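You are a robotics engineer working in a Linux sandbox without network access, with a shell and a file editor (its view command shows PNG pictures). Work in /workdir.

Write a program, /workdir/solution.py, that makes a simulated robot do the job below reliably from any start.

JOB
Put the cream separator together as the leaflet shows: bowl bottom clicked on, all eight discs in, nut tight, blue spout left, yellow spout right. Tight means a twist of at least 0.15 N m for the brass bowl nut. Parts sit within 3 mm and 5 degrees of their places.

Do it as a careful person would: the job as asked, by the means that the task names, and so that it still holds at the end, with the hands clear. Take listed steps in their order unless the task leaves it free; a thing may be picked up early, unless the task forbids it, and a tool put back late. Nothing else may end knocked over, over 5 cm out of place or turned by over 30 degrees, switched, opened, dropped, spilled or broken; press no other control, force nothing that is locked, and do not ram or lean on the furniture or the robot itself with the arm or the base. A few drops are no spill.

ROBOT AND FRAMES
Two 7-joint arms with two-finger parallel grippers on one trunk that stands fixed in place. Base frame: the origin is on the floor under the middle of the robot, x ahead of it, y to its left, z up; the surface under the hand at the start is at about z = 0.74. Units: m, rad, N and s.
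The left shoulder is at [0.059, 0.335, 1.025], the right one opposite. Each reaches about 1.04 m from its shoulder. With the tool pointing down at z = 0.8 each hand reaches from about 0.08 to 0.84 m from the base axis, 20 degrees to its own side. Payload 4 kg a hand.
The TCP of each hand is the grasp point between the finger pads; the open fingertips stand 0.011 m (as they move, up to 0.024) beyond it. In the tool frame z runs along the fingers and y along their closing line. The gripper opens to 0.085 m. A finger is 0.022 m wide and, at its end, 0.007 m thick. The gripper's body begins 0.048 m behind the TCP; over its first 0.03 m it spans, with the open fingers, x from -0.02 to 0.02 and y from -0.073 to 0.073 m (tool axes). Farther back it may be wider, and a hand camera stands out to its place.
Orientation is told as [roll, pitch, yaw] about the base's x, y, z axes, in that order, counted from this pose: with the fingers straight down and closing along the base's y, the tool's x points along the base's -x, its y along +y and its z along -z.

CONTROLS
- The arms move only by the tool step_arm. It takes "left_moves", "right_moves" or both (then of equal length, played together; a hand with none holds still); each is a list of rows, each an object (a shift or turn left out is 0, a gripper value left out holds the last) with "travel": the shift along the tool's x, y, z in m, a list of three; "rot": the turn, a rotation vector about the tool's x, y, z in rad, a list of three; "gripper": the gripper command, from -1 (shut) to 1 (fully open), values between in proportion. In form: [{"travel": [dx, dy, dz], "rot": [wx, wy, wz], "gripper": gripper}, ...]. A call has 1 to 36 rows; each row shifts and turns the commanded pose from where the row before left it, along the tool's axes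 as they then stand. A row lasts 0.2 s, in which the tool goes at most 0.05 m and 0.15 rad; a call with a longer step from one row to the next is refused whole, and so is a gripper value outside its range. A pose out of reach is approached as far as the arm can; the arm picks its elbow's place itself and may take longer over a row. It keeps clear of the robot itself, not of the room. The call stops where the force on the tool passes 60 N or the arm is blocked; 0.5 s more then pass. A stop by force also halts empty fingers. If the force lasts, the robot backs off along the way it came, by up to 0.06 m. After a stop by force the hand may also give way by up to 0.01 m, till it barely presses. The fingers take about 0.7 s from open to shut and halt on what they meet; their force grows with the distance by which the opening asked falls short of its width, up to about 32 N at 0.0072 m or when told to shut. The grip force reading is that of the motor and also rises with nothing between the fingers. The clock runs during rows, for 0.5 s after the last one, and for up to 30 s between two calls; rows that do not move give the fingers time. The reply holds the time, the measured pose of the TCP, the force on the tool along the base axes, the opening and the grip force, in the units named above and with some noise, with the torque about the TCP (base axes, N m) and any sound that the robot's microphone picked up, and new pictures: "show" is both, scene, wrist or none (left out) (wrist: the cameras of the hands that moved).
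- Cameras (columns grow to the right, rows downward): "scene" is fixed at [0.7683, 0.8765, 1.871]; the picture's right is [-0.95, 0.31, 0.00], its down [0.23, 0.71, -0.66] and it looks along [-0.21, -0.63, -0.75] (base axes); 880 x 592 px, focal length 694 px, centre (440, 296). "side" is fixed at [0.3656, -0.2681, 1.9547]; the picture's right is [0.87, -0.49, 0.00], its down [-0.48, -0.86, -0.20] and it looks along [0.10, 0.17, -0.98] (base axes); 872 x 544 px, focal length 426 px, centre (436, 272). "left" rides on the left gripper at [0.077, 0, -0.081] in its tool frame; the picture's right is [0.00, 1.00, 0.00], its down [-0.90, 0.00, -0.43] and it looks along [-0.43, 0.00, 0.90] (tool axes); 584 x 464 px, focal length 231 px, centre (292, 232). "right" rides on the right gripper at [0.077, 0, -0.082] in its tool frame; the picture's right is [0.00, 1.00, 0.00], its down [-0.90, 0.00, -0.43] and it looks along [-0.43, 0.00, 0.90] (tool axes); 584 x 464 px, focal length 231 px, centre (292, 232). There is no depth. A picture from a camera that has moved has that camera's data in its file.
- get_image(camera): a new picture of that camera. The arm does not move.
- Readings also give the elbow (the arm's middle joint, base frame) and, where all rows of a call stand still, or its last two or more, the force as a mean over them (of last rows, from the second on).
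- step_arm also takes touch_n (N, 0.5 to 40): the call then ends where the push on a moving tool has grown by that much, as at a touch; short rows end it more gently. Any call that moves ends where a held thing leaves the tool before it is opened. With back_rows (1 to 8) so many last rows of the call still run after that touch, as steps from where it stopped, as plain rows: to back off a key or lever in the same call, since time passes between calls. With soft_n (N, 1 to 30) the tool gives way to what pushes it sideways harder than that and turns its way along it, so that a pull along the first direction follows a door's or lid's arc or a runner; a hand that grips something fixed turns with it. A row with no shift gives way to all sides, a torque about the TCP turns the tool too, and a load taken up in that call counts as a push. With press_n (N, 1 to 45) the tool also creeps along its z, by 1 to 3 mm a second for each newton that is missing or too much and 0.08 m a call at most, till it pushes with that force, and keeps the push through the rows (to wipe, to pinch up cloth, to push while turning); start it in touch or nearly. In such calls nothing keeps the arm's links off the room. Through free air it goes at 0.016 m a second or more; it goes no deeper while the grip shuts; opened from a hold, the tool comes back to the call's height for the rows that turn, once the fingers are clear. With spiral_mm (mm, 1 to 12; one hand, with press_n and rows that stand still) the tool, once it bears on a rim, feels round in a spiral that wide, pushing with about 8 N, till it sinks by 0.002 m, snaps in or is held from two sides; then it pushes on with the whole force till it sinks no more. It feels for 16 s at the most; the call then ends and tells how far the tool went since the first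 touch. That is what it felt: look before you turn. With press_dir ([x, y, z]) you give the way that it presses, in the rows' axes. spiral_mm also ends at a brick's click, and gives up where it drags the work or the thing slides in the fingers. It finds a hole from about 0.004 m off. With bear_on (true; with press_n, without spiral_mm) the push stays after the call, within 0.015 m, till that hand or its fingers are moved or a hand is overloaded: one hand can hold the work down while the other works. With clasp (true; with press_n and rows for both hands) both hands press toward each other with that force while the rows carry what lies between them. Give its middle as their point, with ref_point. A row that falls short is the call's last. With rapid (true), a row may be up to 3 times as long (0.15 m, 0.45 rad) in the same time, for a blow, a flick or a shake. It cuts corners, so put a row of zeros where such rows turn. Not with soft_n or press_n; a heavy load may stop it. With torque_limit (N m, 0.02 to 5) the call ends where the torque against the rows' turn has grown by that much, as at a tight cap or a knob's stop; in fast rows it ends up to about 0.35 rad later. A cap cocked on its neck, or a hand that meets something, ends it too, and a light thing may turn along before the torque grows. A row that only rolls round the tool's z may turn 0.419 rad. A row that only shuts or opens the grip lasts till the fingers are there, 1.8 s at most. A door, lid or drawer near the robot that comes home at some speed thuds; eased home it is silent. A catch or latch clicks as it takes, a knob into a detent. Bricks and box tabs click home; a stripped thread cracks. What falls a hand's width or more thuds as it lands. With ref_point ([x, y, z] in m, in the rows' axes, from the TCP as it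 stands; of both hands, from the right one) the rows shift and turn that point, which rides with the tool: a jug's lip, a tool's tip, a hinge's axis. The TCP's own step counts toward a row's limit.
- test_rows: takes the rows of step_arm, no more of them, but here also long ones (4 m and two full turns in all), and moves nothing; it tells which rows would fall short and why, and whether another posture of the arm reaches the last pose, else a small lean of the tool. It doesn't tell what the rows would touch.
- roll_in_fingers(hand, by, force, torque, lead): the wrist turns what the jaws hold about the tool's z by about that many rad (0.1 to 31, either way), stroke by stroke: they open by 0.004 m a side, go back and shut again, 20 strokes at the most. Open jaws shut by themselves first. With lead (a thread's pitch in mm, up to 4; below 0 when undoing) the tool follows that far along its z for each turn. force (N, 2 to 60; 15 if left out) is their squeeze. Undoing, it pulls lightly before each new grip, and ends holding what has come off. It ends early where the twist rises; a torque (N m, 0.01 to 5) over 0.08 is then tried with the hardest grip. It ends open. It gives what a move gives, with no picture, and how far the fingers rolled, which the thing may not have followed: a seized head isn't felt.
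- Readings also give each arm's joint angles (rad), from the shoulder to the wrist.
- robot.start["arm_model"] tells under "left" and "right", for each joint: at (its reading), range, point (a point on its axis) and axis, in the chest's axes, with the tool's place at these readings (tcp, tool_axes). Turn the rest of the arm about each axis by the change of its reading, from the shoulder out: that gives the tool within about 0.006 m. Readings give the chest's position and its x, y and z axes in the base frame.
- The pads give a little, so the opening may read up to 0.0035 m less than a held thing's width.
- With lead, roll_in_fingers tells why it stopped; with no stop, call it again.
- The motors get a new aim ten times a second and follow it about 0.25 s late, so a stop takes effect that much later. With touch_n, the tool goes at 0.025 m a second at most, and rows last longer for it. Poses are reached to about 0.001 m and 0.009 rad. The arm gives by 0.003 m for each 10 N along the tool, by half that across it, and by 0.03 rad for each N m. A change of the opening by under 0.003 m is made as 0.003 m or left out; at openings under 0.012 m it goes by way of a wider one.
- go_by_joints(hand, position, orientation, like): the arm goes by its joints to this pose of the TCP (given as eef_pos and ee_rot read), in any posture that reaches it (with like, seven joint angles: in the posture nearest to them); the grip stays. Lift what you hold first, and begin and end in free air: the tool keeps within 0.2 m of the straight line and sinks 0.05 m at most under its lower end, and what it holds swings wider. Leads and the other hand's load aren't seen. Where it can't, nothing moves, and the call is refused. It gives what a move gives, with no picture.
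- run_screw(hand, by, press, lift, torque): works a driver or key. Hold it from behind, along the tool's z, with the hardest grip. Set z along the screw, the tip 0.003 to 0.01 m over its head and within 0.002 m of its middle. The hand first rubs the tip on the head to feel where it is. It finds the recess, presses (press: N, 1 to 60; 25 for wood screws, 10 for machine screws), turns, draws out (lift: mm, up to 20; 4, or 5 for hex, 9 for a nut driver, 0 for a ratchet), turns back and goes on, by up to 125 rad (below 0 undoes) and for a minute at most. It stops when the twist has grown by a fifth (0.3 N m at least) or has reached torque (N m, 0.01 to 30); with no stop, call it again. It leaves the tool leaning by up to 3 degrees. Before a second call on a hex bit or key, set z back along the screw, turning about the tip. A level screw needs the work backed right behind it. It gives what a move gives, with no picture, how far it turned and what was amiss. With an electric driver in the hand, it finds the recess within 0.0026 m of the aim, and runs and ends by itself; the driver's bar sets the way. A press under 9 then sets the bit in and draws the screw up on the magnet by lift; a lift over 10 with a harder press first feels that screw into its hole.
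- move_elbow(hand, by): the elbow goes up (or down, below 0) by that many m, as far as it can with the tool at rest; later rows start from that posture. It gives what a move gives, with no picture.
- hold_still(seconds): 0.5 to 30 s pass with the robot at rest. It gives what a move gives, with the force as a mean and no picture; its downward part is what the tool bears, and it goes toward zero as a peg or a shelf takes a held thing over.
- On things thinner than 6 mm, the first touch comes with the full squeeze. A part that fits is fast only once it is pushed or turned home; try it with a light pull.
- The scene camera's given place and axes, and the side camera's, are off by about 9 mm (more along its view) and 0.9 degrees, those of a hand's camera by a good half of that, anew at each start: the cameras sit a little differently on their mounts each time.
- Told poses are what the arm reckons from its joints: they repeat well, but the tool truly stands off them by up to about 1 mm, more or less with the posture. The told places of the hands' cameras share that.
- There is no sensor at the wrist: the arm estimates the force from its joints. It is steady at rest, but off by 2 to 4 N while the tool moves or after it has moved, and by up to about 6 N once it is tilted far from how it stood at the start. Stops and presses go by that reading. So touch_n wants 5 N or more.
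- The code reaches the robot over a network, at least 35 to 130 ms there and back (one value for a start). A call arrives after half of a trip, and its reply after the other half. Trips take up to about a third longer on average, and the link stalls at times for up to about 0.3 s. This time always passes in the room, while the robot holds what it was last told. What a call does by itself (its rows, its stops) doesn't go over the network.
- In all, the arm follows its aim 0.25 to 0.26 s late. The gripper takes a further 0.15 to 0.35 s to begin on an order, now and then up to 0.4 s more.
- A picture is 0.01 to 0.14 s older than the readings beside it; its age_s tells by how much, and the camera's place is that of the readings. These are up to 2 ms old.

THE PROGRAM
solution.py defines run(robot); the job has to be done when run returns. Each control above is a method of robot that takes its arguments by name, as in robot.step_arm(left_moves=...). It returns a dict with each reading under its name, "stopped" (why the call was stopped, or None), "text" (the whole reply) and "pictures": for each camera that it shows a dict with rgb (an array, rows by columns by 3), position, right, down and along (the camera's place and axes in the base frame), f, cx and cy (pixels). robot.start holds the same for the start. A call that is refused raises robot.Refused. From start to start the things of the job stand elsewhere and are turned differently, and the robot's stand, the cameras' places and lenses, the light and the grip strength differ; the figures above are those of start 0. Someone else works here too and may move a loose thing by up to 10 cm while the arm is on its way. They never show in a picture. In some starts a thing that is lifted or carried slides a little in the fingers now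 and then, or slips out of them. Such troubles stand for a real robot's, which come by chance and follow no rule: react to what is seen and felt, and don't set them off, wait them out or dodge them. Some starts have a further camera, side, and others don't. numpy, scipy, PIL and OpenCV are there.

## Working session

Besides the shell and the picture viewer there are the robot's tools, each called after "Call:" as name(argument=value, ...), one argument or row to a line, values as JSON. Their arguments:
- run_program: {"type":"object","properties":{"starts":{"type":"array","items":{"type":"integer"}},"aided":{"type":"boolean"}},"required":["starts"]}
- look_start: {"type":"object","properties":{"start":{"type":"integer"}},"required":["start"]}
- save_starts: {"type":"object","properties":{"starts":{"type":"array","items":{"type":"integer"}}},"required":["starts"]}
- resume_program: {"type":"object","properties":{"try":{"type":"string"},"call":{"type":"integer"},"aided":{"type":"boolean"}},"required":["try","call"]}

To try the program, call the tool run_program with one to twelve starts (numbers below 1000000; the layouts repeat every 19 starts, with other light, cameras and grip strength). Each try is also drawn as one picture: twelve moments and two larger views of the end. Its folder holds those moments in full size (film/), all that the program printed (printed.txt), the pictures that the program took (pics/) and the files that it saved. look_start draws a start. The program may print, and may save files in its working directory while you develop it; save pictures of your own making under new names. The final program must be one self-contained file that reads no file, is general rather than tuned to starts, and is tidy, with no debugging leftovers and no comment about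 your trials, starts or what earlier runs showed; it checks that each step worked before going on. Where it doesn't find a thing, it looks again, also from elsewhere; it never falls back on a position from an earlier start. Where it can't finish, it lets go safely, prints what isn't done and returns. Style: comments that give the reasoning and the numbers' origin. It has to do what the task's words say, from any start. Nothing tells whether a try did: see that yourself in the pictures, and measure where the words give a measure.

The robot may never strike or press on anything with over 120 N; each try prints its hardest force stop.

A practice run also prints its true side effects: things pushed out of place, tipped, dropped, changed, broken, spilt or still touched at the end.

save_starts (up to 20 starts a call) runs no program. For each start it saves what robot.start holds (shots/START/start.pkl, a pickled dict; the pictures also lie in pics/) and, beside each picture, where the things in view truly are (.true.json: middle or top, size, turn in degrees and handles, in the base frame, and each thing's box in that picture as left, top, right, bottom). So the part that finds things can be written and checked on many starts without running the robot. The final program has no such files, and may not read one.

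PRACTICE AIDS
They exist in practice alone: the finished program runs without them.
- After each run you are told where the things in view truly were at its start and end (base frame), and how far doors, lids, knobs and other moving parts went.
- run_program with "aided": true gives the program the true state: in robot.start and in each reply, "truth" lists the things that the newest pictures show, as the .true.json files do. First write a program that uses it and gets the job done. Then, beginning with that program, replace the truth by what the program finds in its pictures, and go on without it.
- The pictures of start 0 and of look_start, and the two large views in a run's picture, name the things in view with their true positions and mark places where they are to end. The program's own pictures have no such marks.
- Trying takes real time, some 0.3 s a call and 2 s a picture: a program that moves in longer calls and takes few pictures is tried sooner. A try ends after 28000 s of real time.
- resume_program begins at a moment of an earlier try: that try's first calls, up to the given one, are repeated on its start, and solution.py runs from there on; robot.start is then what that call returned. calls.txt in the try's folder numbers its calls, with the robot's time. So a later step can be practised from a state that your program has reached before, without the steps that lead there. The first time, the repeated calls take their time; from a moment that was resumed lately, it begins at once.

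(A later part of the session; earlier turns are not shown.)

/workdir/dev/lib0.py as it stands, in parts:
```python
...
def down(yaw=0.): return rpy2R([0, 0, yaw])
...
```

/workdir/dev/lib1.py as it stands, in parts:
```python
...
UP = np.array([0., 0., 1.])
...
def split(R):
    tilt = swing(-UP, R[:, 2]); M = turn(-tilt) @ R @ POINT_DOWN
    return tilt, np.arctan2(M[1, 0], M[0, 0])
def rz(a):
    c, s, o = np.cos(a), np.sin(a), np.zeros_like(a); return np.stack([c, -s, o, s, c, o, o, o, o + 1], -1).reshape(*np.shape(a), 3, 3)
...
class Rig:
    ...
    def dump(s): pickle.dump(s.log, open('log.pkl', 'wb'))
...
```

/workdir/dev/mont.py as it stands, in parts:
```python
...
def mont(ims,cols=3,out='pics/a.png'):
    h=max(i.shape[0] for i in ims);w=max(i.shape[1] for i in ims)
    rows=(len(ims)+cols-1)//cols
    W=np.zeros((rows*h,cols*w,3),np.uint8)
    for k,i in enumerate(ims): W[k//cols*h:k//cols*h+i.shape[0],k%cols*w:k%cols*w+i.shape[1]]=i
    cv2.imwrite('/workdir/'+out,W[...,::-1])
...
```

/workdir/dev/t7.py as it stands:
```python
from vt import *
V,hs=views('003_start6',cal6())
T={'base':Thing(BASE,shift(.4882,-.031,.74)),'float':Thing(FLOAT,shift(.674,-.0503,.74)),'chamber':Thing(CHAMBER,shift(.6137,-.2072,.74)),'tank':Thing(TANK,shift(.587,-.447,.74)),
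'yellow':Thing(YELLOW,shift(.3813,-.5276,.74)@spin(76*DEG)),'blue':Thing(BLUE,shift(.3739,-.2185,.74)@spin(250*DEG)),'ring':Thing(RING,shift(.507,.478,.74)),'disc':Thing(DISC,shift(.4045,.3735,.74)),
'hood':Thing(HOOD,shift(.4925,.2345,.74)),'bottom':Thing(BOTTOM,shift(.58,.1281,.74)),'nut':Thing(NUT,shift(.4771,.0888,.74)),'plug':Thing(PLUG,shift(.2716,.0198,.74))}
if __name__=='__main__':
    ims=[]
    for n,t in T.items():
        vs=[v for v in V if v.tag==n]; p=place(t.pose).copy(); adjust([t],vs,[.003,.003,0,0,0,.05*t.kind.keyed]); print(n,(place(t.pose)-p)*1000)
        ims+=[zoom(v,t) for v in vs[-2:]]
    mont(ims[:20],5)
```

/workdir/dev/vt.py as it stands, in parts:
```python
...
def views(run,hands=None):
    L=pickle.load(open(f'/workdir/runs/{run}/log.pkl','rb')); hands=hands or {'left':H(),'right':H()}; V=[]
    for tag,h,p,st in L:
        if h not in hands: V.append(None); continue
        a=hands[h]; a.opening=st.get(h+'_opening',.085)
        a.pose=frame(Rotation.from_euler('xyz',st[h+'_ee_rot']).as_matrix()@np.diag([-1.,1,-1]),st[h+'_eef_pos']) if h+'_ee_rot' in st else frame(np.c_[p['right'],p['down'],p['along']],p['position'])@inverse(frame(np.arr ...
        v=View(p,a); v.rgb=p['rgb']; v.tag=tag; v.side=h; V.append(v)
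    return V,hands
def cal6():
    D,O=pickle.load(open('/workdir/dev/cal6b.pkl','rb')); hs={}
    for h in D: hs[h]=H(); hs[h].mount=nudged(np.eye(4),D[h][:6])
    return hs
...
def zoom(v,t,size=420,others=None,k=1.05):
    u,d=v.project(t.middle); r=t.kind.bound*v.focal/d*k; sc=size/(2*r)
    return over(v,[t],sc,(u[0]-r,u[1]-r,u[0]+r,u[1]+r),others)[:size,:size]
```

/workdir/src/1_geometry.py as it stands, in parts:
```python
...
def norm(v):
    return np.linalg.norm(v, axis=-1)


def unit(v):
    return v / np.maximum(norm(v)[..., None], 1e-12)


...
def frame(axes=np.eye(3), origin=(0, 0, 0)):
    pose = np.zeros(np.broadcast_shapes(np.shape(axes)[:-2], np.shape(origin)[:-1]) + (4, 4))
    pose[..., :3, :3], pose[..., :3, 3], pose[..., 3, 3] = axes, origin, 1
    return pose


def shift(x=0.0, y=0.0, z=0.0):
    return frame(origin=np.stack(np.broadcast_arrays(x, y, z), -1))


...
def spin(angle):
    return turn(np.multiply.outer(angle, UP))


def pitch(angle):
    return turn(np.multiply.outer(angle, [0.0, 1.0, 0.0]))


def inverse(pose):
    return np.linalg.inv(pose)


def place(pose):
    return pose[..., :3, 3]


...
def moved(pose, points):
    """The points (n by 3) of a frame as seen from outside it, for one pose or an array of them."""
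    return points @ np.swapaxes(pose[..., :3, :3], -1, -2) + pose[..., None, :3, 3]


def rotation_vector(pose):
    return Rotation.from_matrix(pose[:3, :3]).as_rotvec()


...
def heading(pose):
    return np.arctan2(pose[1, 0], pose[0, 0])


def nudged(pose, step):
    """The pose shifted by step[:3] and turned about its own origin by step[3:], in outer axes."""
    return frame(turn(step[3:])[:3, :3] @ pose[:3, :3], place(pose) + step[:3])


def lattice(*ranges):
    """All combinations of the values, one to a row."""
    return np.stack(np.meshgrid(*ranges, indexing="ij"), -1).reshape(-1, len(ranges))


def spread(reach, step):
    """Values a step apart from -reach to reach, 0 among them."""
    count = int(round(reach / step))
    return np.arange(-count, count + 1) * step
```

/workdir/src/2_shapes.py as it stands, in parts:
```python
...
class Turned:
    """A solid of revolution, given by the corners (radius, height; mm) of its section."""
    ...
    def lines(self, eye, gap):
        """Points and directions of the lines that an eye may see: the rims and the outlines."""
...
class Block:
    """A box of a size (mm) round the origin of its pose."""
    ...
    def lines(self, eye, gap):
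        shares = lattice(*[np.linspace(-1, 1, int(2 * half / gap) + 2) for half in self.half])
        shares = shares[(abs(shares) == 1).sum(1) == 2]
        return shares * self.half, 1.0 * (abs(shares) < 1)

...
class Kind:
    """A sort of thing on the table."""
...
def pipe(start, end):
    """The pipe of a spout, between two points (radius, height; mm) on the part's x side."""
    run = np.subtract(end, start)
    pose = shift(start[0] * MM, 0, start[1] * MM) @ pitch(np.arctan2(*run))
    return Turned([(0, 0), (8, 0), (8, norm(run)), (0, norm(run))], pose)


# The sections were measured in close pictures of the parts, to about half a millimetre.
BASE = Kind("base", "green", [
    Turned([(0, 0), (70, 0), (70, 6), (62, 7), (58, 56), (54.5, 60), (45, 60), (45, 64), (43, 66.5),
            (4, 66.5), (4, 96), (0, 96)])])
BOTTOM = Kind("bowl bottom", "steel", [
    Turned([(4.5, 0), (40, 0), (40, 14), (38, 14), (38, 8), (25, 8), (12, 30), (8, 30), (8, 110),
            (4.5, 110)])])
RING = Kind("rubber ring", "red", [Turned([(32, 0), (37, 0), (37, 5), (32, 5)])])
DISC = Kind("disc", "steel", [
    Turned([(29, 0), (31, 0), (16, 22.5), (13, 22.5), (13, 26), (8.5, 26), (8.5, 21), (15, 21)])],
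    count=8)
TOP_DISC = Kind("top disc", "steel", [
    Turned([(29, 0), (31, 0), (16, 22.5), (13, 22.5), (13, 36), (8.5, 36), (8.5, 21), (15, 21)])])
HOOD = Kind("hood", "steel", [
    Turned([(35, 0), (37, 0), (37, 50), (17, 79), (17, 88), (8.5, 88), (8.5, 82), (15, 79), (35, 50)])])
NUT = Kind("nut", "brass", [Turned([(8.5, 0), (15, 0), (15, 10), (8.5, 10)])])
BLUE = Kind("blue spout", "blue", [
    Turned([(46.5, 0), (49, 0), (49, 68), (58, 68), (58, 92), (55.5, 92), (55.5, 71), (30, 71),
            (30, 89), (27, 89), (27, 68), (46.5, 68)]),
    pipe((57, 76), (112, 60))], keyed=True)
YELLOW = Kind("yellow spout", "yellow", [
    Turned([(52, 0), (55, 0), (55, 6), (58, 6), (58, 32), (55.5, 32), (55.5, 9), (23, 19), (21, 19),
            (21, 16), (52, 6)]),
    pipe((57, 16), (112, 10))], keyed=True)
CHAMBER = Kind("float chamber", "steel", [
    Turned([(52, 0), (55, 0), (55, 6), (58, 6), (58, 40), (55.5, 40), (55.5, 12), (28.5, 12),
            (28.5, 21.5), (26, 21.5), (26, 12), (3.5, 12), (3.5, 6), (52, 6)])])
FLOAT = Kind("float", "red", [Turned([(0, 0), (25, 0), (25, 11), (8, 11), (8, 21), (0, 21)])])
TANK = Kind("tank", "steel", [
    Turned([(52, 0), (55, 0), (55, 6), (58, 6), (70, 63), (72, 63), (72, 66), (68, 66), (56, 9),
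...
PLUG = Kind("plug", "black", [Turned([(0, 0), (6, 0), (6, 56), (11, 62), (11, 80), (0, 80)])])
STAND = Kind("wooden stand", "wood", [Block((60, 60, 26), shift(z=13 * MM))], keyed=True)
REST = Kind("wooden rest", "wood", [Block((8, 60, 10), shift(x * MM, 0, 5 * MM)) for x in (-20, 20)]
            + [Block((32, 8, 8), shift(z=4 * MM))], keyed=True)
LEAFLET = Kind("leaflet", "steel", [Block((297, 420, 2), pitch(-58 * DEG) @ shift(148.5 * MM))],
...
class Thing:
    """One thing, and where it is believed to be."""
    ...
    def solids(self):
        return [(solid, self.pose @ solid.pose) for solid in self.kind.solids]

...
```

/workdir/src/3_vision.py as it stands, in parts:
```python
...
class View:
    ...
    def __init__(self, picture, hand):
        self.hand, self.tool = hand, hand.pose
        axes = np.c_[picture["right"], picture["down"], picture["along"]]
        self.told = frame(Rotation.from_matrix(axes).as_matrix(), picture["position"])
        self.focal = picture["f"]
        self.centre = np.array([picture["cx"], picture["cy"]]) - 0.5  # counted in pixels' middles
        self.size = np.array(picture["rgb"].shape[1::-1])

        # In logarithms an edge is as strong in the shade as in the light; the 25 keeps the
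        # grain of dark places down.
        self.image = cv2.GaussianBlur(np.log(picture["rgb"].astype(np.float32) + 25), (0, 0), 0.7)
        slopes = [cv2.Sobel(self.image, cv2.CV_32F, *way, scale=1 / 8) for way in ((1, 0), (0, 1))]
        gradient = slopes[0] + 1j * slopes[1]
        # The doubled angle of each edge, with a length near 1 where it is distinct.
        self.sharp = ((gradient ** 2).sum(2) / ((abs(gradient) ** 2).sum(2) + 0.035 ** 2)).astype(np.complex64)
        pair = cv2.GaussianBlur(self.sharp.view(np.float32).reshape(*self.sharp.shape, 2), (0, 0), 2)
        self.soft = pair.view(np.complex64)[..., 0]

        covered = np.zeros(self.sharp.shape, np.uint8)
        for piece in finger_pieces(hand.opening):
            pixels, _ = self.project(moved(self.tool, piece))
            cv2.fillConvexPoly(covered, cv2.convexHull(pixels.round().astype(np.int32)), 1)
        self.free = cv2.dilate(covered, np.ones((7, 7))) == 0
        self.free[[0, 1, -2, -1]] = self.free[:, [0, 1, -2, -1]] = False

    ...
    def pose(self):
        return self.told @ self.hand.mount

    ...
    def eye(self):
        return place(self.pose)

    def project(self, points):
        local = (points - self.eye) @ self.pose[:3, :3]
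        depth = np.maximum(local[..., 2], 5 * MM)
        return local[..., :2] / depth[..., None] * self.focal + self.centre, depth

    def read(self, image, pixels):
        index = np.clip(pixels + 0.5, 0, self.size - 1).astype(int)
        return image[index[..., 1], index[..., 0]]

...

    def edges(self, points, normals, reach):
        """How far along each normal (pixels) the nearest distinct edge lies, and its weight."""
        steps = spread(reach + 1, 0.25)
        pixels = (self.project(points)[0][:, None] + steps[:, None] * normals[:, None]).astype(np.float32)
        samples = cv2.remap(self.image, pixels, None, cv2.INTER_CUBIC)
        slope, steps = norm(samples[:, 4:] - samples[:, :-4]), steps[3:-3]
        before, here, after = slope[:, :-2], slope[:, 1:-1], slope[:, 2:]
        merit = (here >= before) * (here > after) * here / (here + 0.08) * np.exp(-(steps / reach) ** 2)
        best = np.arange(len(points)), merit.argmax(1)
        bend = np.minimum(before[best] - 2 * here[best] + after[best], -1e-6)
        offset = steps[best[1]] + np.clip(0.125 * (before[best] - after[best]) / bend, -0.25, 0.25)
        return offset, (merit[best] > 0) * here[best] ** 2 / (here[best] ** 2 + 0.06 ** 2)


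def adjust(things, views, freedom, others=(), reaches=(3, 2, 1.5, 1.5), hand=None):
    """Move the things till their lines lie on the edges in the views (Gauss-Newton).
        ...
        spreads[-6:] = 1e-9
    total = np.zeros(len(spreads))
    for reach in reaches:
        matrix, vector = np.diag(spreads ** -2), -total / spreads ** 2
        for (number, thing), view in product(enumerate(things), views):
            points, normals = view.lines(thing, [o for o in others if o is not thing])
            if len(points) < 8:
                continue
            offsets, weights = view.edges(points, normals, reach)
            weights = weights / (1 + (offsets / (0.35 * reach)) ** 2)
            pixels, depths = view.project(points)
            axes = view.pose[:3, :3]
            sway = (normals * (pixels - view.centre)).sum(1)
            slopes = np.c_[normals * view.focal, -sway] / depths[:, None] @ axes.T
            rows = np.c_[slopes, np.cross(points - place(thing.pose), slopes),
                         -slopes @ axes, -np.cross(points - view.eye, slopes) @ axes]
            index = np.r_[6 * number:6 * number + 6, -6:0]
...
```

Call:
run_program(
  starts=[25],
  aided=true,
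)

```text
start 25: the program ran to its end; ended at 295 s after 213 calls; force stops 0; side effects: none; picture: runs/014_start25/film.png
truly, at the start (base frame, m): red rubber ring middle [0.507, 0.478, 0.742], turned -77.0 degrees; separator disc middle [0.259, 0.1, 0.753], turned 23.0 degrees; separator disc middle [0.302, 0.19, 0.753], turned -87.0 degrees; separator disc middle [0.307, 0.293, 0.753], turned -96.0 degrees; separator disc middle [0.314, 0.424, 0.753], turned 82.0 degrees; separator disc middle [0.361, 0.046, 0.753], turned -90.0 degrees; separator disc middle [0.389, 0.178, 0.753], turned -113.0 degrees; separator disc middle [0.39, 0.289, 0.753], turned -90.0 degrees; separator disc middle [0.405, 0.374, 0.753], turned -90.0 degrees; white top disc middle [0.578, 0.236, 0.758], turned -86.0 degrees; separator bowl hood middle [0.493, 0.235, 0.784], turned -90.0 degrees; blue skim spout middle [0.364, -0.244, 0.786], turned 70.0 degrees; yellow cream spout middle [0.388, -0.501, 0.756], turned 76.0 degrees; white float chamber middle [0.613, -0.207, 0.76], turned 116.0 degrees; red float middle [0.674, -0.051, 0.75], turned 120.0 degrees; steel milk tank middle [0.587, -0.447, 0.773], turned 57.0 degrees
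truly, at the end (base frame, m): red rubber ring middle [0.507, 0.478, 0.742], turned -77.0 degrees; separator disc middle [0.259, 0.1, 0.753], turned 23.0 degrees; separator disc middle [0.302, 0.19, 0.753], turned -87.0 degrees; separator disc middle [0.307, 0.293, 0.753], turned -96.0 degrees; separator disc middle [0.314, 0.424, 0.753], turned 82.0 degrees; separator disc middle [0.361, 0.046, 0.753], turned -90.0 degrees; separator disc middle [0.389, 0.178, 0.753], turned -113.0 degrees; separator disc middle [0.39, 0.289, 0.753], turned -90.0 degrees; separator disc middle [0.405, 0.374, 0.753], turned -90.0 degrees; white top disc middle [0.578, 0.236, 0.758], turned -86.0 degrees; separator bowl hood middle [0.493, 0.235, 0.784], turned -90.0 degrees; blue skim spout middle [0.364, -0.244, 0.786], turned 70.0 degrees; yellow cream spout middle [0.388, -0.501, 0.756], turned 76.0 degrees; white float chamber middle [0.613, -0.207, 0.76], turned 116.0 degrees; red float middle [0.674, -0.051, 0.75], turned 120.0 degrees; steel milk tank middle [0.587, -0.447, 0.773], turned 57.0 degrees
  !! None ['right hand out of reach, approached as far as the arm can: row 8 (row 8: joint 6 at its end (1 is at the shoulder); short by 0.005 m and 0.07 rad)']
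  !! None ['right hand out of reach, approached as far as the arm can: row 3 (row 3: joint 6 at its end (1 is at the shoulder); short by 0.009 m and 0.105 rad)']
```

```bash
cd /workdir; python3 - <<'E'
s=open('src/3_vision.py').read()
s=s.replace("""        # In logarithms an edge is as strong in the shade as in the light; the 25 keeps the
        # grain of dark places down.
        self.image = cv2.GaussianBlur(np.log(picture["rgb"].astype(np.float32) + 25), (0, 0), 0.7)
        slopes = [cv2.Sobel(self.image, cv2.CV_32F, *way, scale=1 / 8) for way in ((1, 0), (0, 1))]
""","""        self.image = cv2.GaussianBlur(picture["rgb"].astype(np.float32), (0, 0), 0.7)
        slopes = [cv2.Sobel(self.image, cv2.CV_32F, *way, scale=1 / 8) for way in ((1, 0), (0, 1))]
""").replace("0.035 ** 2","6 ** 2").replace("(here + 0.08)","(here + 20)").replace("0.06 ** 2","15 ** 2")
open('src/3_vision.py','w').write(s)
E
cat > dev/t8.py <<'E'
from t7 import *
import copy
V6=V
V,hs=views('014_start25')
T['top']=Thing(TOP_DISC,shift(.577,.2355,.74)); T['stand']=Thing(STAND,shift(.338,-.05,.74)); T['rest']=Thing(REST,shift(.493,.345,.74)@spin(90*DEG))
T6=copy.copy({n:Thing(t.kind,t.pose.copy()) for n,t in T.items()})
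discs=[Thing(DISC,shift(x,y,.74)) for x,y in [[.3605, .0455], [.389, .179], [.301, .1895], [.259, .0995], [.390, .2895], [.307, .293], [.314, .424]]]
def calib():
  for h,ns in (('left',['disc','ring','top','hood','nut','bottom']),('right',['base','chamber','tank','yellow','blue','float'])):
    vs=[v for v in V if v.side==h]; th=[T[n] for n in ns]+(discs if h=='left' else [])
    adjust(th,vs[::2],[.002,.002,0,0,0,.02],reaches=(8,6,4,3,2,1.5,1.5),hand=hs[h]); print(h,place(hs[h].mount)*1000,rotation_vector(hs[h].mount)/DEG)
if __name__=='__main__':
    t0=time.time(); calib(); print(time.time()-t0)
    pickle.dump(({h:hs[h].mount for h in hs},{n:t.pose for n,t in T.items()}),open('dev/cal25.pkl','wb'))
    print({n:place(t.pose)[:2].round(4).tolist() for n,t in T.items()})
    mont([zoom(v,T[v.tag],330) for v in V if v.tag in('rest','stand','top')],6)
E
python3 dev/t8.py
```

```text
left [ 0.0156 -0.893  -1.2443] [0.3093 0.0689 0.1424]
right [-1.7529 -1.9328  1.3615] [ 0.1844 -0.272   0.3698]
4.575721025466919
{'base': [0.488, -0.0309], 'float': [0.6738, -0.0513], 'chamber': [0.6133, -0.2079], 'tank': [0.5867, -0.4472], 'yellow': [0.3803, -0.5273], 'blue': [0.3739, -0.2182], 'ring': [0.5069, 0.4782], 'disc': [0.4051, 0.374], 'hood': [0.4923, 0.2342], 'bottom': [0.58, 0.1287], 'nut': [0.4767, 0.0882], 'plug': [0.2716, 0.0198], 'top': [0.5773, 0.2362], 'stand': [0.338, -0.05], 'rest': [0.493, 0.345]}
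```

View /workdir/pics/a.png

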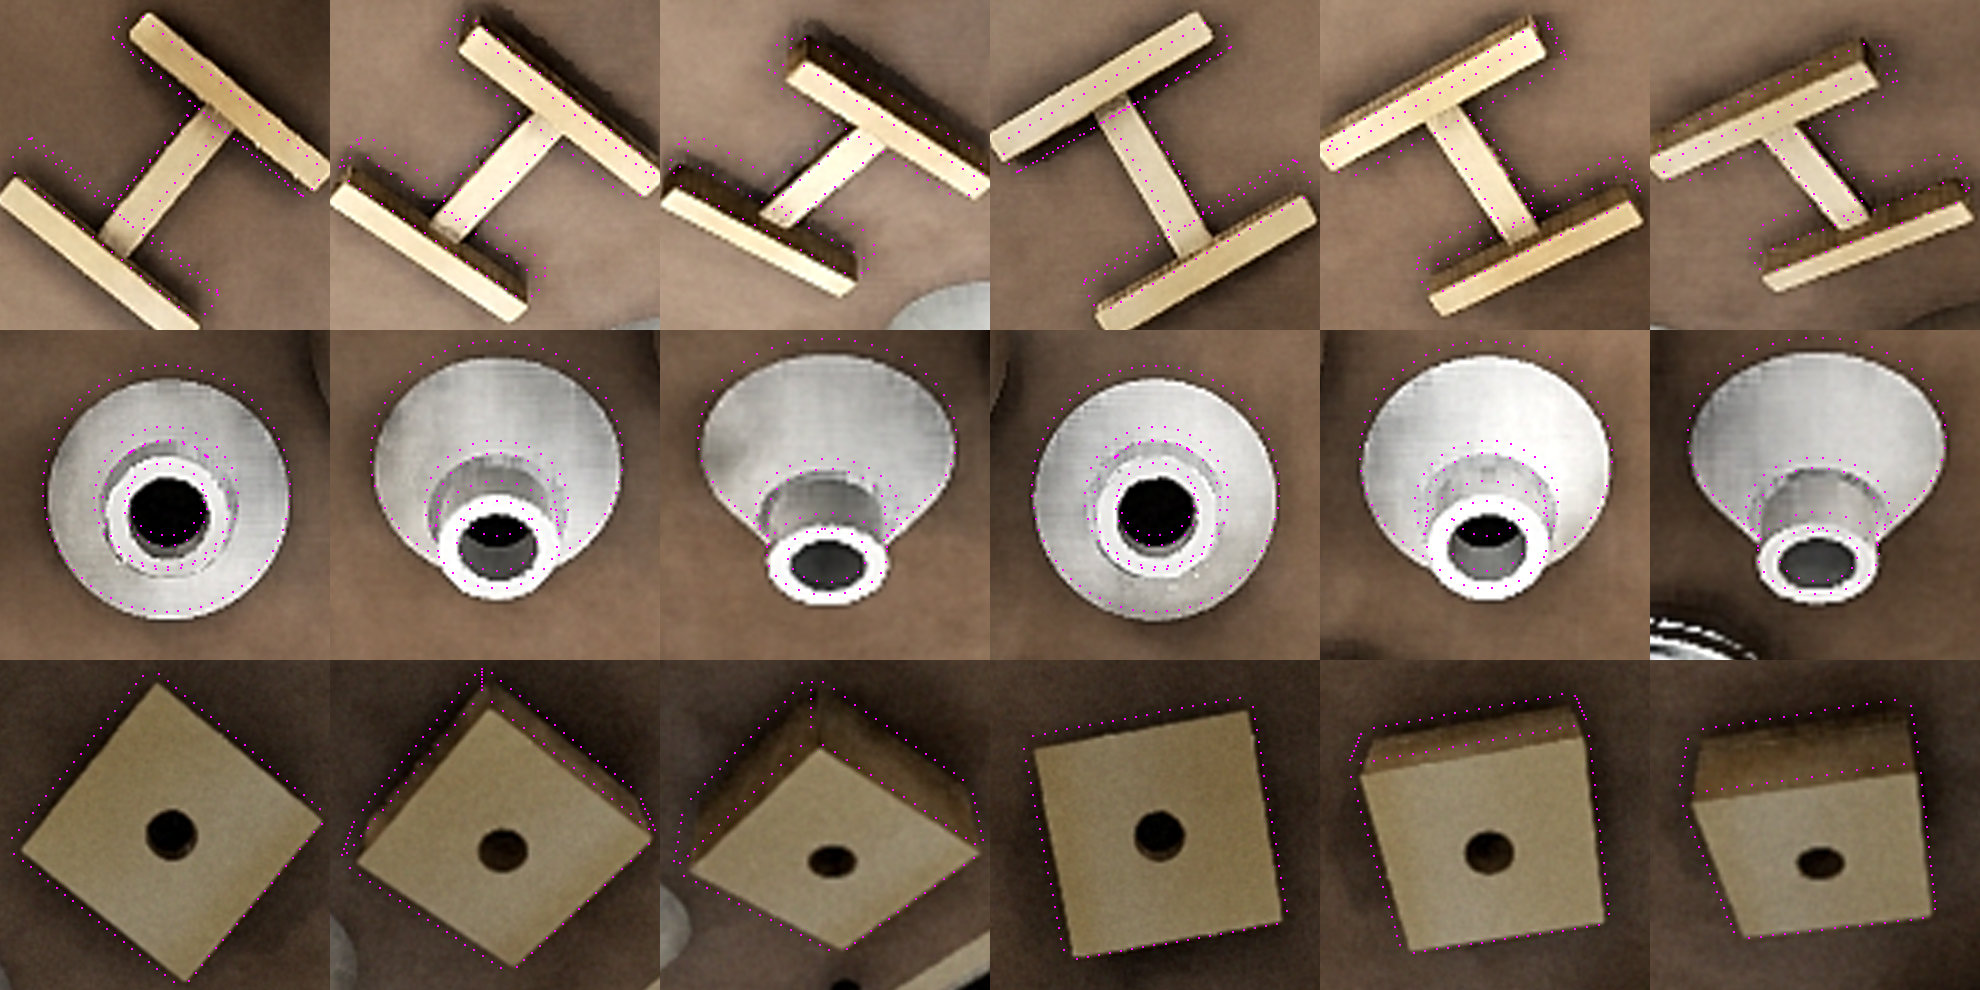

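```bash
cd /workdir; python3 - <<'E'
s=open('src/3_vision.py').read()
s=s.replace('''    def edges(self, points, normals, reach):
''','''    def agreement(self, pixels, normals, soft=False):
        """For each point, 1 on a distinct edge that runs its way, -1 across one, 0 on none."""
        doubled = np.conj((normals @ [1, 1j]) ** 2).astype(np.complex64)
        return (self.read(self.soft if soft else self.sharp, pixels) * doubled).real

    def slide(self, points, normals, reach):
        """As edges(), but all points move as one: no line can then be taken for its neighbour."""
        slides = lattice(spread(reach, 1), spread(reach, 1))
        scores = self.agreement(self.project(points)[0] + slides[:, None], normals).mean(1)
        return normals @ slides[scores.argmax()], np.full(len(points), float(scores.max() > 0.3))

    def edges(self, points, normals, reach):
''').replace("offsets, weights = view.edges(points, normals, reach)","offsets, weights = (view.slide if reach > 3 else view.edges)(points, normals, reach)")
open('src/3_vision.py','w').write(s)
s=open('src/2_shapes.py').read()
s=s.replace("Block((60, 60, 26)","Block((57, 57, 26)").replace("""[Block((8, 60, 10), shift(x * MM, 0, 5 * MM)) for x in (-20, 20)]
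            + [Block((32, 8, 8), shift(z=4 * MM))]""","""[Block((8, 60, 10), shift(x * MM, 0, 5 * MM)) for x in (-25, 25)]
            + [Block((42, 8, 4), shift(z=2 * MM))]""")
open('src/2_shapes.py','w').write(s)
E
sed -i 's/reaches=(8,6,4,3,2,1.5,1.5)/reaches=(12,6,4,2,1.5,1.5)/' dev/t8.py; python3 dev/t8.py
cat > dev/t9.py <<'E'
from t8 import *
m,P=pickle.load(open('dev/cal25.pkl','rb'))
for h in m: hs[h].mount=m[h]
for n in P: T[n].pose=P[n]
def refine(n,sets,it=5):
    t0=T[n]; S=t0.kind.solids[0]; c0=S.corners.copy(); K=len(c0)
    VV=[(v,Thing(t0.kind,TT[n].pose.copy())) for vs,TT in sets for v in vs if v is not None and v.tag==n]
    for k in range(it):
        A=np.eye(2*K+2*len(VV))*1e-9; A[:2*K,:2*K]+=np.eye(2*K)/.0007**2; b=np.zeros(len(A)); b[:2*K]=-(S.corners-c0).ravel()/.0007**2
        rel=np.zeros((K,3))
        for j,(v,t) in enumerate(VV):
            if k==0: adjust([t],[v],[.003,.003,0,0,0,.05*t.kind.keyed],reaches=(6,2,1.5))
            X,N=v.lines(t,gap=2); off,w=v.edges(X,N,2 if k<2 else 1.3); ag=v.agreement(v.project(X)[0],N); w=w/(1+(off/.5)**2)*.3
            Lc=moved(inverse(t.pose),X); rz=np.c_[np.hypot(Lc[:,0],Lc[:,1]),Lc[:,2]]
            sh=np.clip(((rz[:,None]-S.corners)*S.sides).sum(2)/(S.sides**2).sum(1),0,1); d=norm(rz[:,None]-S.corners-sh[...,None]*S.sides); i=d.argmin(1); ar=np.arange(len(X)); sh=sh[ar,i]; w=w*(d[ar,i]<1e-5)
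            px,dp=v.project(X); g=np.c_[N*v.focal,-(N*(px-v.centre)).sum(1)]/dp[:,None]@v.pose[:3,:3].T
            gr=(g*unit((X-place(t.pose))*[1,1,0])).sum(1); J=np.zeros((len(X),len(A)))
            for ii,ww in ((i,1-sh),((i+1)%K,sh)):
                J[ar,2*ii]+=gr*ww; J[ar,2*ii+1]+=g[:,2]*ww
                for q in range(K): mm=(ii==q)&(ww>.999)&(d[ar,i]<1e-5); rel[q]+=[mm.sum(),ag[mm].sum(),(w[mm]*off[mm]**2).sum()]
            J[:,2*K+2*j:2*K+2*j+2]=g[:,:2]
            A+=J.T@(J*w[:,None]); b+=J.T@(w*off); q=2*K+2*j; A[q,q]+=1/.0003**2; A[q+1,q+1]+=1/.0003**2
            b[q:q+2]+=(place(sets[0 if v in sets[0][0] else 1][1][n].pose)-place(t.pose))[:2]/.0003**2
        x=np.linalg.solve(A,b); S.corners=S.corners+x[:2*K].reshape(-1,2)*(c0[:,:1]>0); S.sides=np.roll(S.corners,-1,0)-S.corners
        for j,(v,t) in enumerate(VV): t.pose=nudged(t.pose,np.r_[x[2*K+2*j:2*K+2*j+2],0,0,0,0])
    print(n,len(VV),' '.join('(%.1f,%.1f)%s'%(*c*1000,':%.2f'%(r[1]/r[0]) if r[0]>30 else '') for c,r in zip(S.corners,rel)))
    return VV
if __name__=='__main__':
  for n in ['base','bottom','ring','disc','top','hood','nut','blue','yellow','chamber','float','tank','plug']:
    adjust([T[n]],[v for v in V if v.tag==n],[.003,.003,0,0,0,.05*T[n].kind.keyed],reaches=(6,2,1.5)); refine(n,[(V,T)])
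E
python3 dev/t9.py
```

```text
left [ 0.2735 -4.1373 -6.0511] [0.147  0.096  0.2606]
right [-2.9395 -3.164   1.5765] [-0.0251 -0.1525  0.3592]
4.238230466842651
{'base': [0.4876, -0.0304], 'float': [0.6735, -0.0511], 'chamber': [0.6128, -0.2076], 'tank': [0.5864, -0.4468], 'yellow': [0.3801, -0.5272], 'blue': [0.3734, -0.2184], 'ring': [0.5061, 0.4789], 'disc': [0.4046, 0.3745], 'hood': [0.4927, 0.2355], 'bottom': [0.5797, 0.1297], 'nut': [0.4781, 0.0898], 'plug': [0.2716, 0.0198], 'top': [0.5771, 0.2365], 'stand': [0.338, -0.05], 'rest': [0.493, 0.345]}
base 6 (0.0,0.0) (69.9,0.0):0.38 (70.9,6.6):0.49 (62.0,7.3):0.39 (57.8,55.9):0.58 (54.1,59.8):0.58 (44.4,59.4):0.87 (44.8,62.9):0.97 (43.2,66.3):0.89 (3.9,66.7):0.74 (4.0,95.6):0.32 (0.0,96.0)
bottom 6 (4.5,0.0) (39.6,-0.1):0.59 (39.9,14.0):0.98 (37.6,13.7):0.62 (38.6,7.6):0.61 (24.8,8.2):0.91 (11.8,30.1):0.61 (7.8,30.1):0.63 (7.8,109.4):0.53 (4.7,110.3):0.97
ring 6 (32.4,0.2):0.91 (36.9,0.4):0.92 (36.6,4.9):0.93 (32.3,4.7):0.95
disc 6 (29.2,0.2) (30.9,0.3):0.64 (16.0,22.1):0.91 (12.9,22.1):0.66 (12.6,26.1):0.80 (8.5,25.9):0.99 (9.0,20.9):0.78 (15.0,21.0)
top 6 (29.0,0.0) (31.0,0.3):0.98 (16.0,22.2):0.63 (12.9,22.0):0.65 (13.0,36.0):0.88 (8.5,35.9):0.98 (8.6,20.9):0.86 (15.0,21.0)
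hood 6 (35.0,-0.0) (36.7,-0.0):0.56 (36.8,50.1):0.76 (16.8,78.5):0.93 (16.8,87.6):0.93 (8.4,87.7):0.98 (9.1,81.9):0.51 (15.0,79.0) (35.0,50.0)
nut 6 (9.2,0.1):0.48 (14.3,0.3):0.55 (14.6,9.6):0.84 (8.5,9.5):0.82
blue 6 (46.5,0.0):-0.05 (49.1,0.1):0.71 (49.1,68.0) (57.7,68.5):0.62 (58.1,92.1):0.92 (54.7,92.0):0.98 (55.1,71.0):0.45 (29.5,71.0):0.29 (30.1,89.2):0.95 (26.6,88.9):0.99 (28.0,68.1):0.20 (46.5,68.0)
yellow 6 (52.0,0.0) (54.6,0.3) (55.0,6.0) (58.0,6.1):0.88 (58.0,31.8):0.95 (54.9,31.4):0.95 (54.9,9.1):0.72 (23.0,19.5):0.36 (20.5,18.7):0.99 (21.7,16.6):0.98 (52.0,6.0)
chamber 6 (52.0,0.0) (54.7,0.2) (55.0,6.0) (58.2,6.1):0.97 (58.0,39.7):0.97 (54.9,39.5):0.90 (55.0,12.0):0.67 (28.1,12.0):0.45 (28.4,21.6):0.92 (25.7,21.3):0.86 (26.5,11.8):0.67 (3.4,11.9):0.96 (3.8,6.0) (52.0,6.0)
float 6 (0.0,0.0) (24.3,0.3):0.69 (25.0,10.1):0.88 (7.7,11.4):0.80 (7.9,20.4):0.63 (0.0,21.0)
tank 6 (52.0,0.0) (54.9,0.1) (55.0,6.0) (58.1,5.9):0.61 (69.7,63.1) (71.0,63.7):0.98 (71.6,65.1):0.91 (67.6,65.2):0.81 (56.2,9.0):0.74 (11.4,8.8):0.57 (11.5,26.8):0.62 (6.3,26.9):0.95 (6.6,8.9):0.49 (0.0,9.0) (0.0,6.0) (52.0,6.0)
plug 6 (0.0,0.0) (5.6,0.3):0.92 (6.0,56.0) (10.8,61.9):0.60 (10.9,78.4):0.85 (0.0,80.0)
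```

```bash
cd /workdir; python3 - <<'E'
import re
s=open('src/2_shapes.py').read()
a=s.index('# The sections were measured'); b=s.index('STAND =')
s=s[:a]+'''# The sections were measured in close pictures of the parts, to about half a millimetre.
BASE = Kind("base", "green", [Turned([
    (0, 0), (70, 0), (70, 7), (62, 7), (58, 56), (54, 60), (45, 60), (45, 63), (43, 66.5), (4, 66.5),
    (4, 96), (0, 96)])])
BOTTOM = Kind("bowl bottom", "steel", [Turned([
    (4.5, 0), (40, 0), (40, 14), (38, 14), (38, 8), (25, 8), (12, 30), (8, 30), (8, 110), (4.5, 110)])])
RING = Kind("rubber ring", "red", [Turned([(32, 0), (37, 0), (37, 5), (32, 5)])])
DISC = Kind("disc", "steel", [Turned([
    (29, 0), (31, 0), (16, 22), (12.8, 22), (12.8, 26), (8.5, 26), (8.5, 21), (15, 21)])], count=8)
TOP_DISC = Kind("top disc", "steel", [Turned([
    (29, 0), (31, 0), (16, 22), (13, 22), (13, 36), (8.5, 36), (8.5, 21), (15, 21)])])
HOOD = Kind("hood", "steel", [Turned([
    (35, 0), (37, 0), (37, 50), (17, 79), (17, 88), (8.5, 88), (8.5, 82), (15, 79), (35, 50)])])
NUT = Kind("nut", "brass", [Turned([(8.5, 0), (14.7, 0), (14.7, 10), (8.5, 10)])])
BLUE = Kind("blue spout", "blue", [pipe((57, 76), (112, 60)), Turned([
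    (46, 0), (49, 0), (49, 68), (58, 68), (58, 92), (55, 92), (55, 71), (30, 71), (30, 89), (27, 89),
    (27, 68), (46, 68)])], keyed=True)
YELLOW = Kind("yellow spout", "yellow", [pipe((57, 16), (112, 10)), Turned([
    (52, 0), (54.5, 0), (54.5, 6), (58, 6), (58, 32), (55, 32), (55, 9), (21, 19), (21, 16), (52, 6)])],
    keyed=True)
CHAMBER = Kind("float chamber", "steel", [Turned([
    (52, 0), (54.5, 0), (54.5, 6), (58, 6), (58, 40), (55, 40), (55, 12), (28.5, 12), (28.5, 21.5),
    (26, 21.5), (26, 12), (3.5, 12), (3.5, 6), (52, 6)])])
FLOAT = Kind("float", "red", [Turned([(0, 0), (24.5, 0), (25, 10), (8, 11.5), (8, 20.5), (0, 20.5)])])
TANK = Kind("tank", "steel", [Turned([
    (52, 0), (54.5, 0), (54.5, 6), (58, 6), (69.5, 63), (71.5, 63.5), (71.5, 65.5), (68, 65.5), (56, 9),
    (11.5, 9), (11.5, 27), (6.5, 27), (6.5, 9), (0, 9), (0, 6), (52, 6)])])
PLUG = Kind("plug", "black", [Turned([(0, 0), (6, 0), (6, 56), (11, 62), (11, 78), (9.5, 80), (0, 80)])])
'''+s[b:]
open('src/2_shapes.py','w').write(s)
E
cat > dev/t10.py <<'E'
from t9 import *
V5,_=views('005_start6',cal6())
ims=[]
for i in (0,3,15,18,21,24,27,30):
    n=V5[i].tag.split()[0]; k=T[n].kind
    L=pickle.load(open('runs/005_start6/log.pkl','rb'))
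    for j in (1,2):
        v=V5[i+j]; st=L[i+j][3]; h=V5[i].side
        tool=frame(Rotation.from_euler('xyz',st[h+'_ee_rot']).as_matrix()@np.diag([-1.,1,-1]),st[h+'_eef_pos'])
        c=place(tool)+{'chamber':-.0565,'tank':-.07,'yellow':-.0565,'blue':.0565}.get(n,0)*tool[:3,1]*(-1 if n in('chamber',) else 1)
        u,d=v.project(c-UP*k.height*.5); r=max(k.bound,.03)*v.focal/d*1.3
        im=v.rgb[int(max(u[1]-r,0)):int(u[1]+r),int(max(u[0]-r,0)):int(u[0]+r)]
        if im.size: ims.append(lab(cv2.resize(im,(300,300),interpolation=cv2.INTER_CUBIC)[::-1,::-1],n))
ims=ims[:12]
for n in ('blue','yellow','plug'):
    adjust([T[n]],[v for v in V if v.tag==n],[.003,.003,0,0,0,.05*T[n].kind.keyed],reaches=(6,2,1.5))
    ims+=[zoom(v,T[n],300,k=1.) for v in V if v.tag==n][2::3]
mont(ims,6)
E
python3 dev/t10.py
```

```text
(no output)
```

View /workdir/pics/a.png

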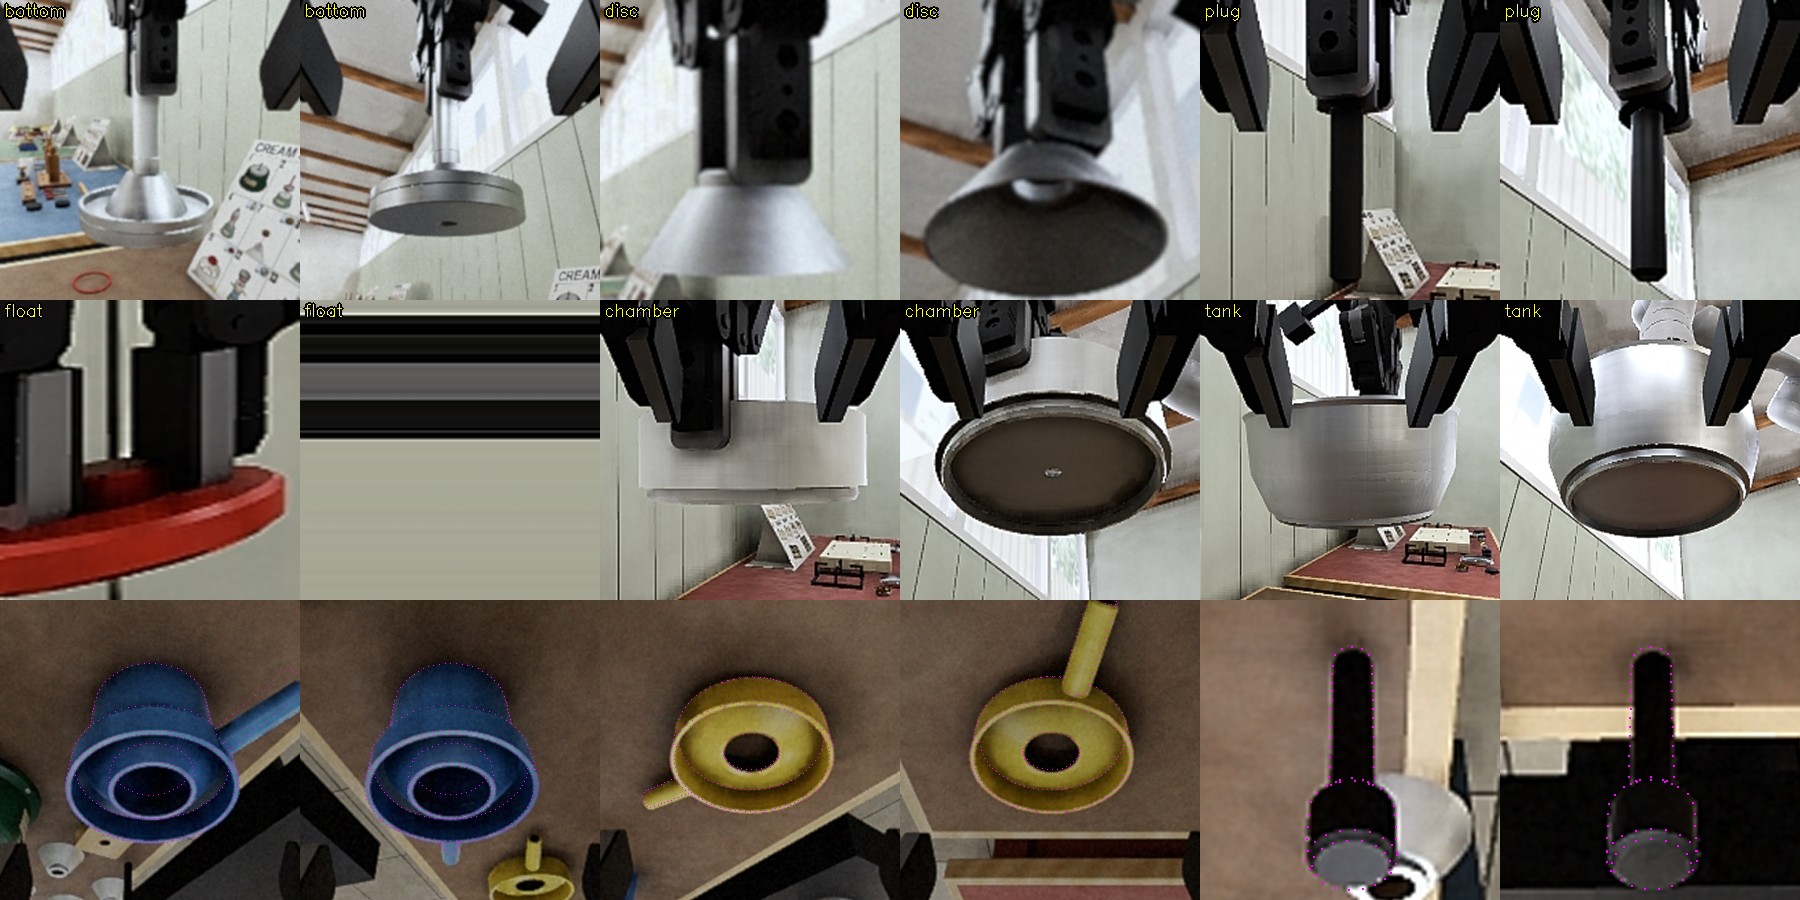

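```bash
cd /workdir; cat > dev/t11.py <<'E'
from t9 import *
from scipy.optimize import minimize
def sc(t,vs):
    r=0
    for v in vs:
        X,N=v.lines(t,gap=1.5)
        if len(X): 
            px=v.project(X)[0].astype(np.float32); g=norm(cv2.remap(v.image,(px+.5*N).astype(np.float32)[None],None,cv2.INTER_LINEAR)-cv2.remap(v.image,(px-.5*N).astype(np.float32)[None],None,cv2.INTER_LINEAR))[0]
            r+=np.mean(g/(g+25))
    return r/len(vs)
def pipe2(a,b,r):
    run=np.subtract(b,a); return Turned([(0,0),(r,0),(r,norm(run)),(0,norm(run))],shift(a[0]*MM,0,a[1]*MM)@pitch(np.arctan2(*run)))
for n,x0 in (('blue',[78,108,58,8,0]),('yellow',[18,112,10,8,0])):
    vs=[v for v in V if v.tag==n]+[v for v in V6 if v.tag==n]
    def f(x): return -sc(Thing(Kind('p','',[pipe2((60,x[0]),(x[1],x[2]),x[3])]),T[n].pose@spin(x[4]*DEG)),vs)
    best=min((minimize(f,np.array(x0)+d,method='Powell',options=dict(xtol=.05,ftol=1e-3,maxfev=300,direc=np.eye(5)*2),bounds=[(x-k,x+k) for x,k in zip(x0,(10,10,14,3,4))]) for d in ([0,0,0,0,0],[0,0,8,0,0])),key=lambda r:r.fun)
    print(n,best.x,best.fun,heading(T[n].pose)/DEG)
for n,prof in (('float',[(0,0),(24,0),(25,2),(25,8),(23,10),(8,11),(8,20),(0,21)]),('tank',[(52,0),(54.5,0),(54.5,6),(58,6),(68,34),(69.5,63),(71.5,63.5),(71.5,65.5),(68,65.5),(66.5,34),(56,9),(11.5,9),(11.5,27),(6.5,27),(6.5,9),(0,9),(0,6),(52,6)]),('plug',[(0,0),(4.5,0),(6,2),(6,61),(11,61),(11,78),(9.5,80),(0,80)])):
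    T[n].kind=Kind(n,'',[Turned(prof)]); refine(n,[(V,T)],7)
mont([zoom(v,T[n],400,k=1.) for n in('float','tank') for v in V if v.tag==n][1:12:1][:10],5)
E
python3 dev/t11.py
```

```text
blue [ 82.1285 111.7     71.9957   8.2088  -0.1114] -0.39096543 -110.42271171599141
yellow [ 21.2555 110.2267  12.8934   8.4952  -0.3301] -0.5335559 75.7543210251971
float 6 (0.0,0.0) (23.9,0.1):0.66 (24.7,1.8):0.71 (24.7,8.7):0.89 (23.3,11.9):0.78 (7.6,11.3):0.76 (7.8,19.8):0.59 (0.0,21.0)
tank 6 (52.0,0.0) (54.5,0.0) (54.5,6.0) (58.2,6.0):0.71 (68.2,33.8):0.30 (69.4,63.0) (71.0,63.9):0.98 (71.6,65.0):0.91 (67.5,65.3):0.81 (66.6,34.0):0.08 (56.2,9.0):0.73 (11.5,8.9):0.56 (11.6,26.8):0.60 (6.3,26.9):0.95 (6.6,8.9):0.53 (0.0,9.0) (0.0,6.0) (52.0,6.0)
plug 6 (0.0,0.0) (4.4,0.1) (5.8,2.1):0.94 (5.8,61.0) (10.4,61.2):0.51 (11.0,78.4):0.72 (9.2,80.5):0.59 (0.0,80.0)
```

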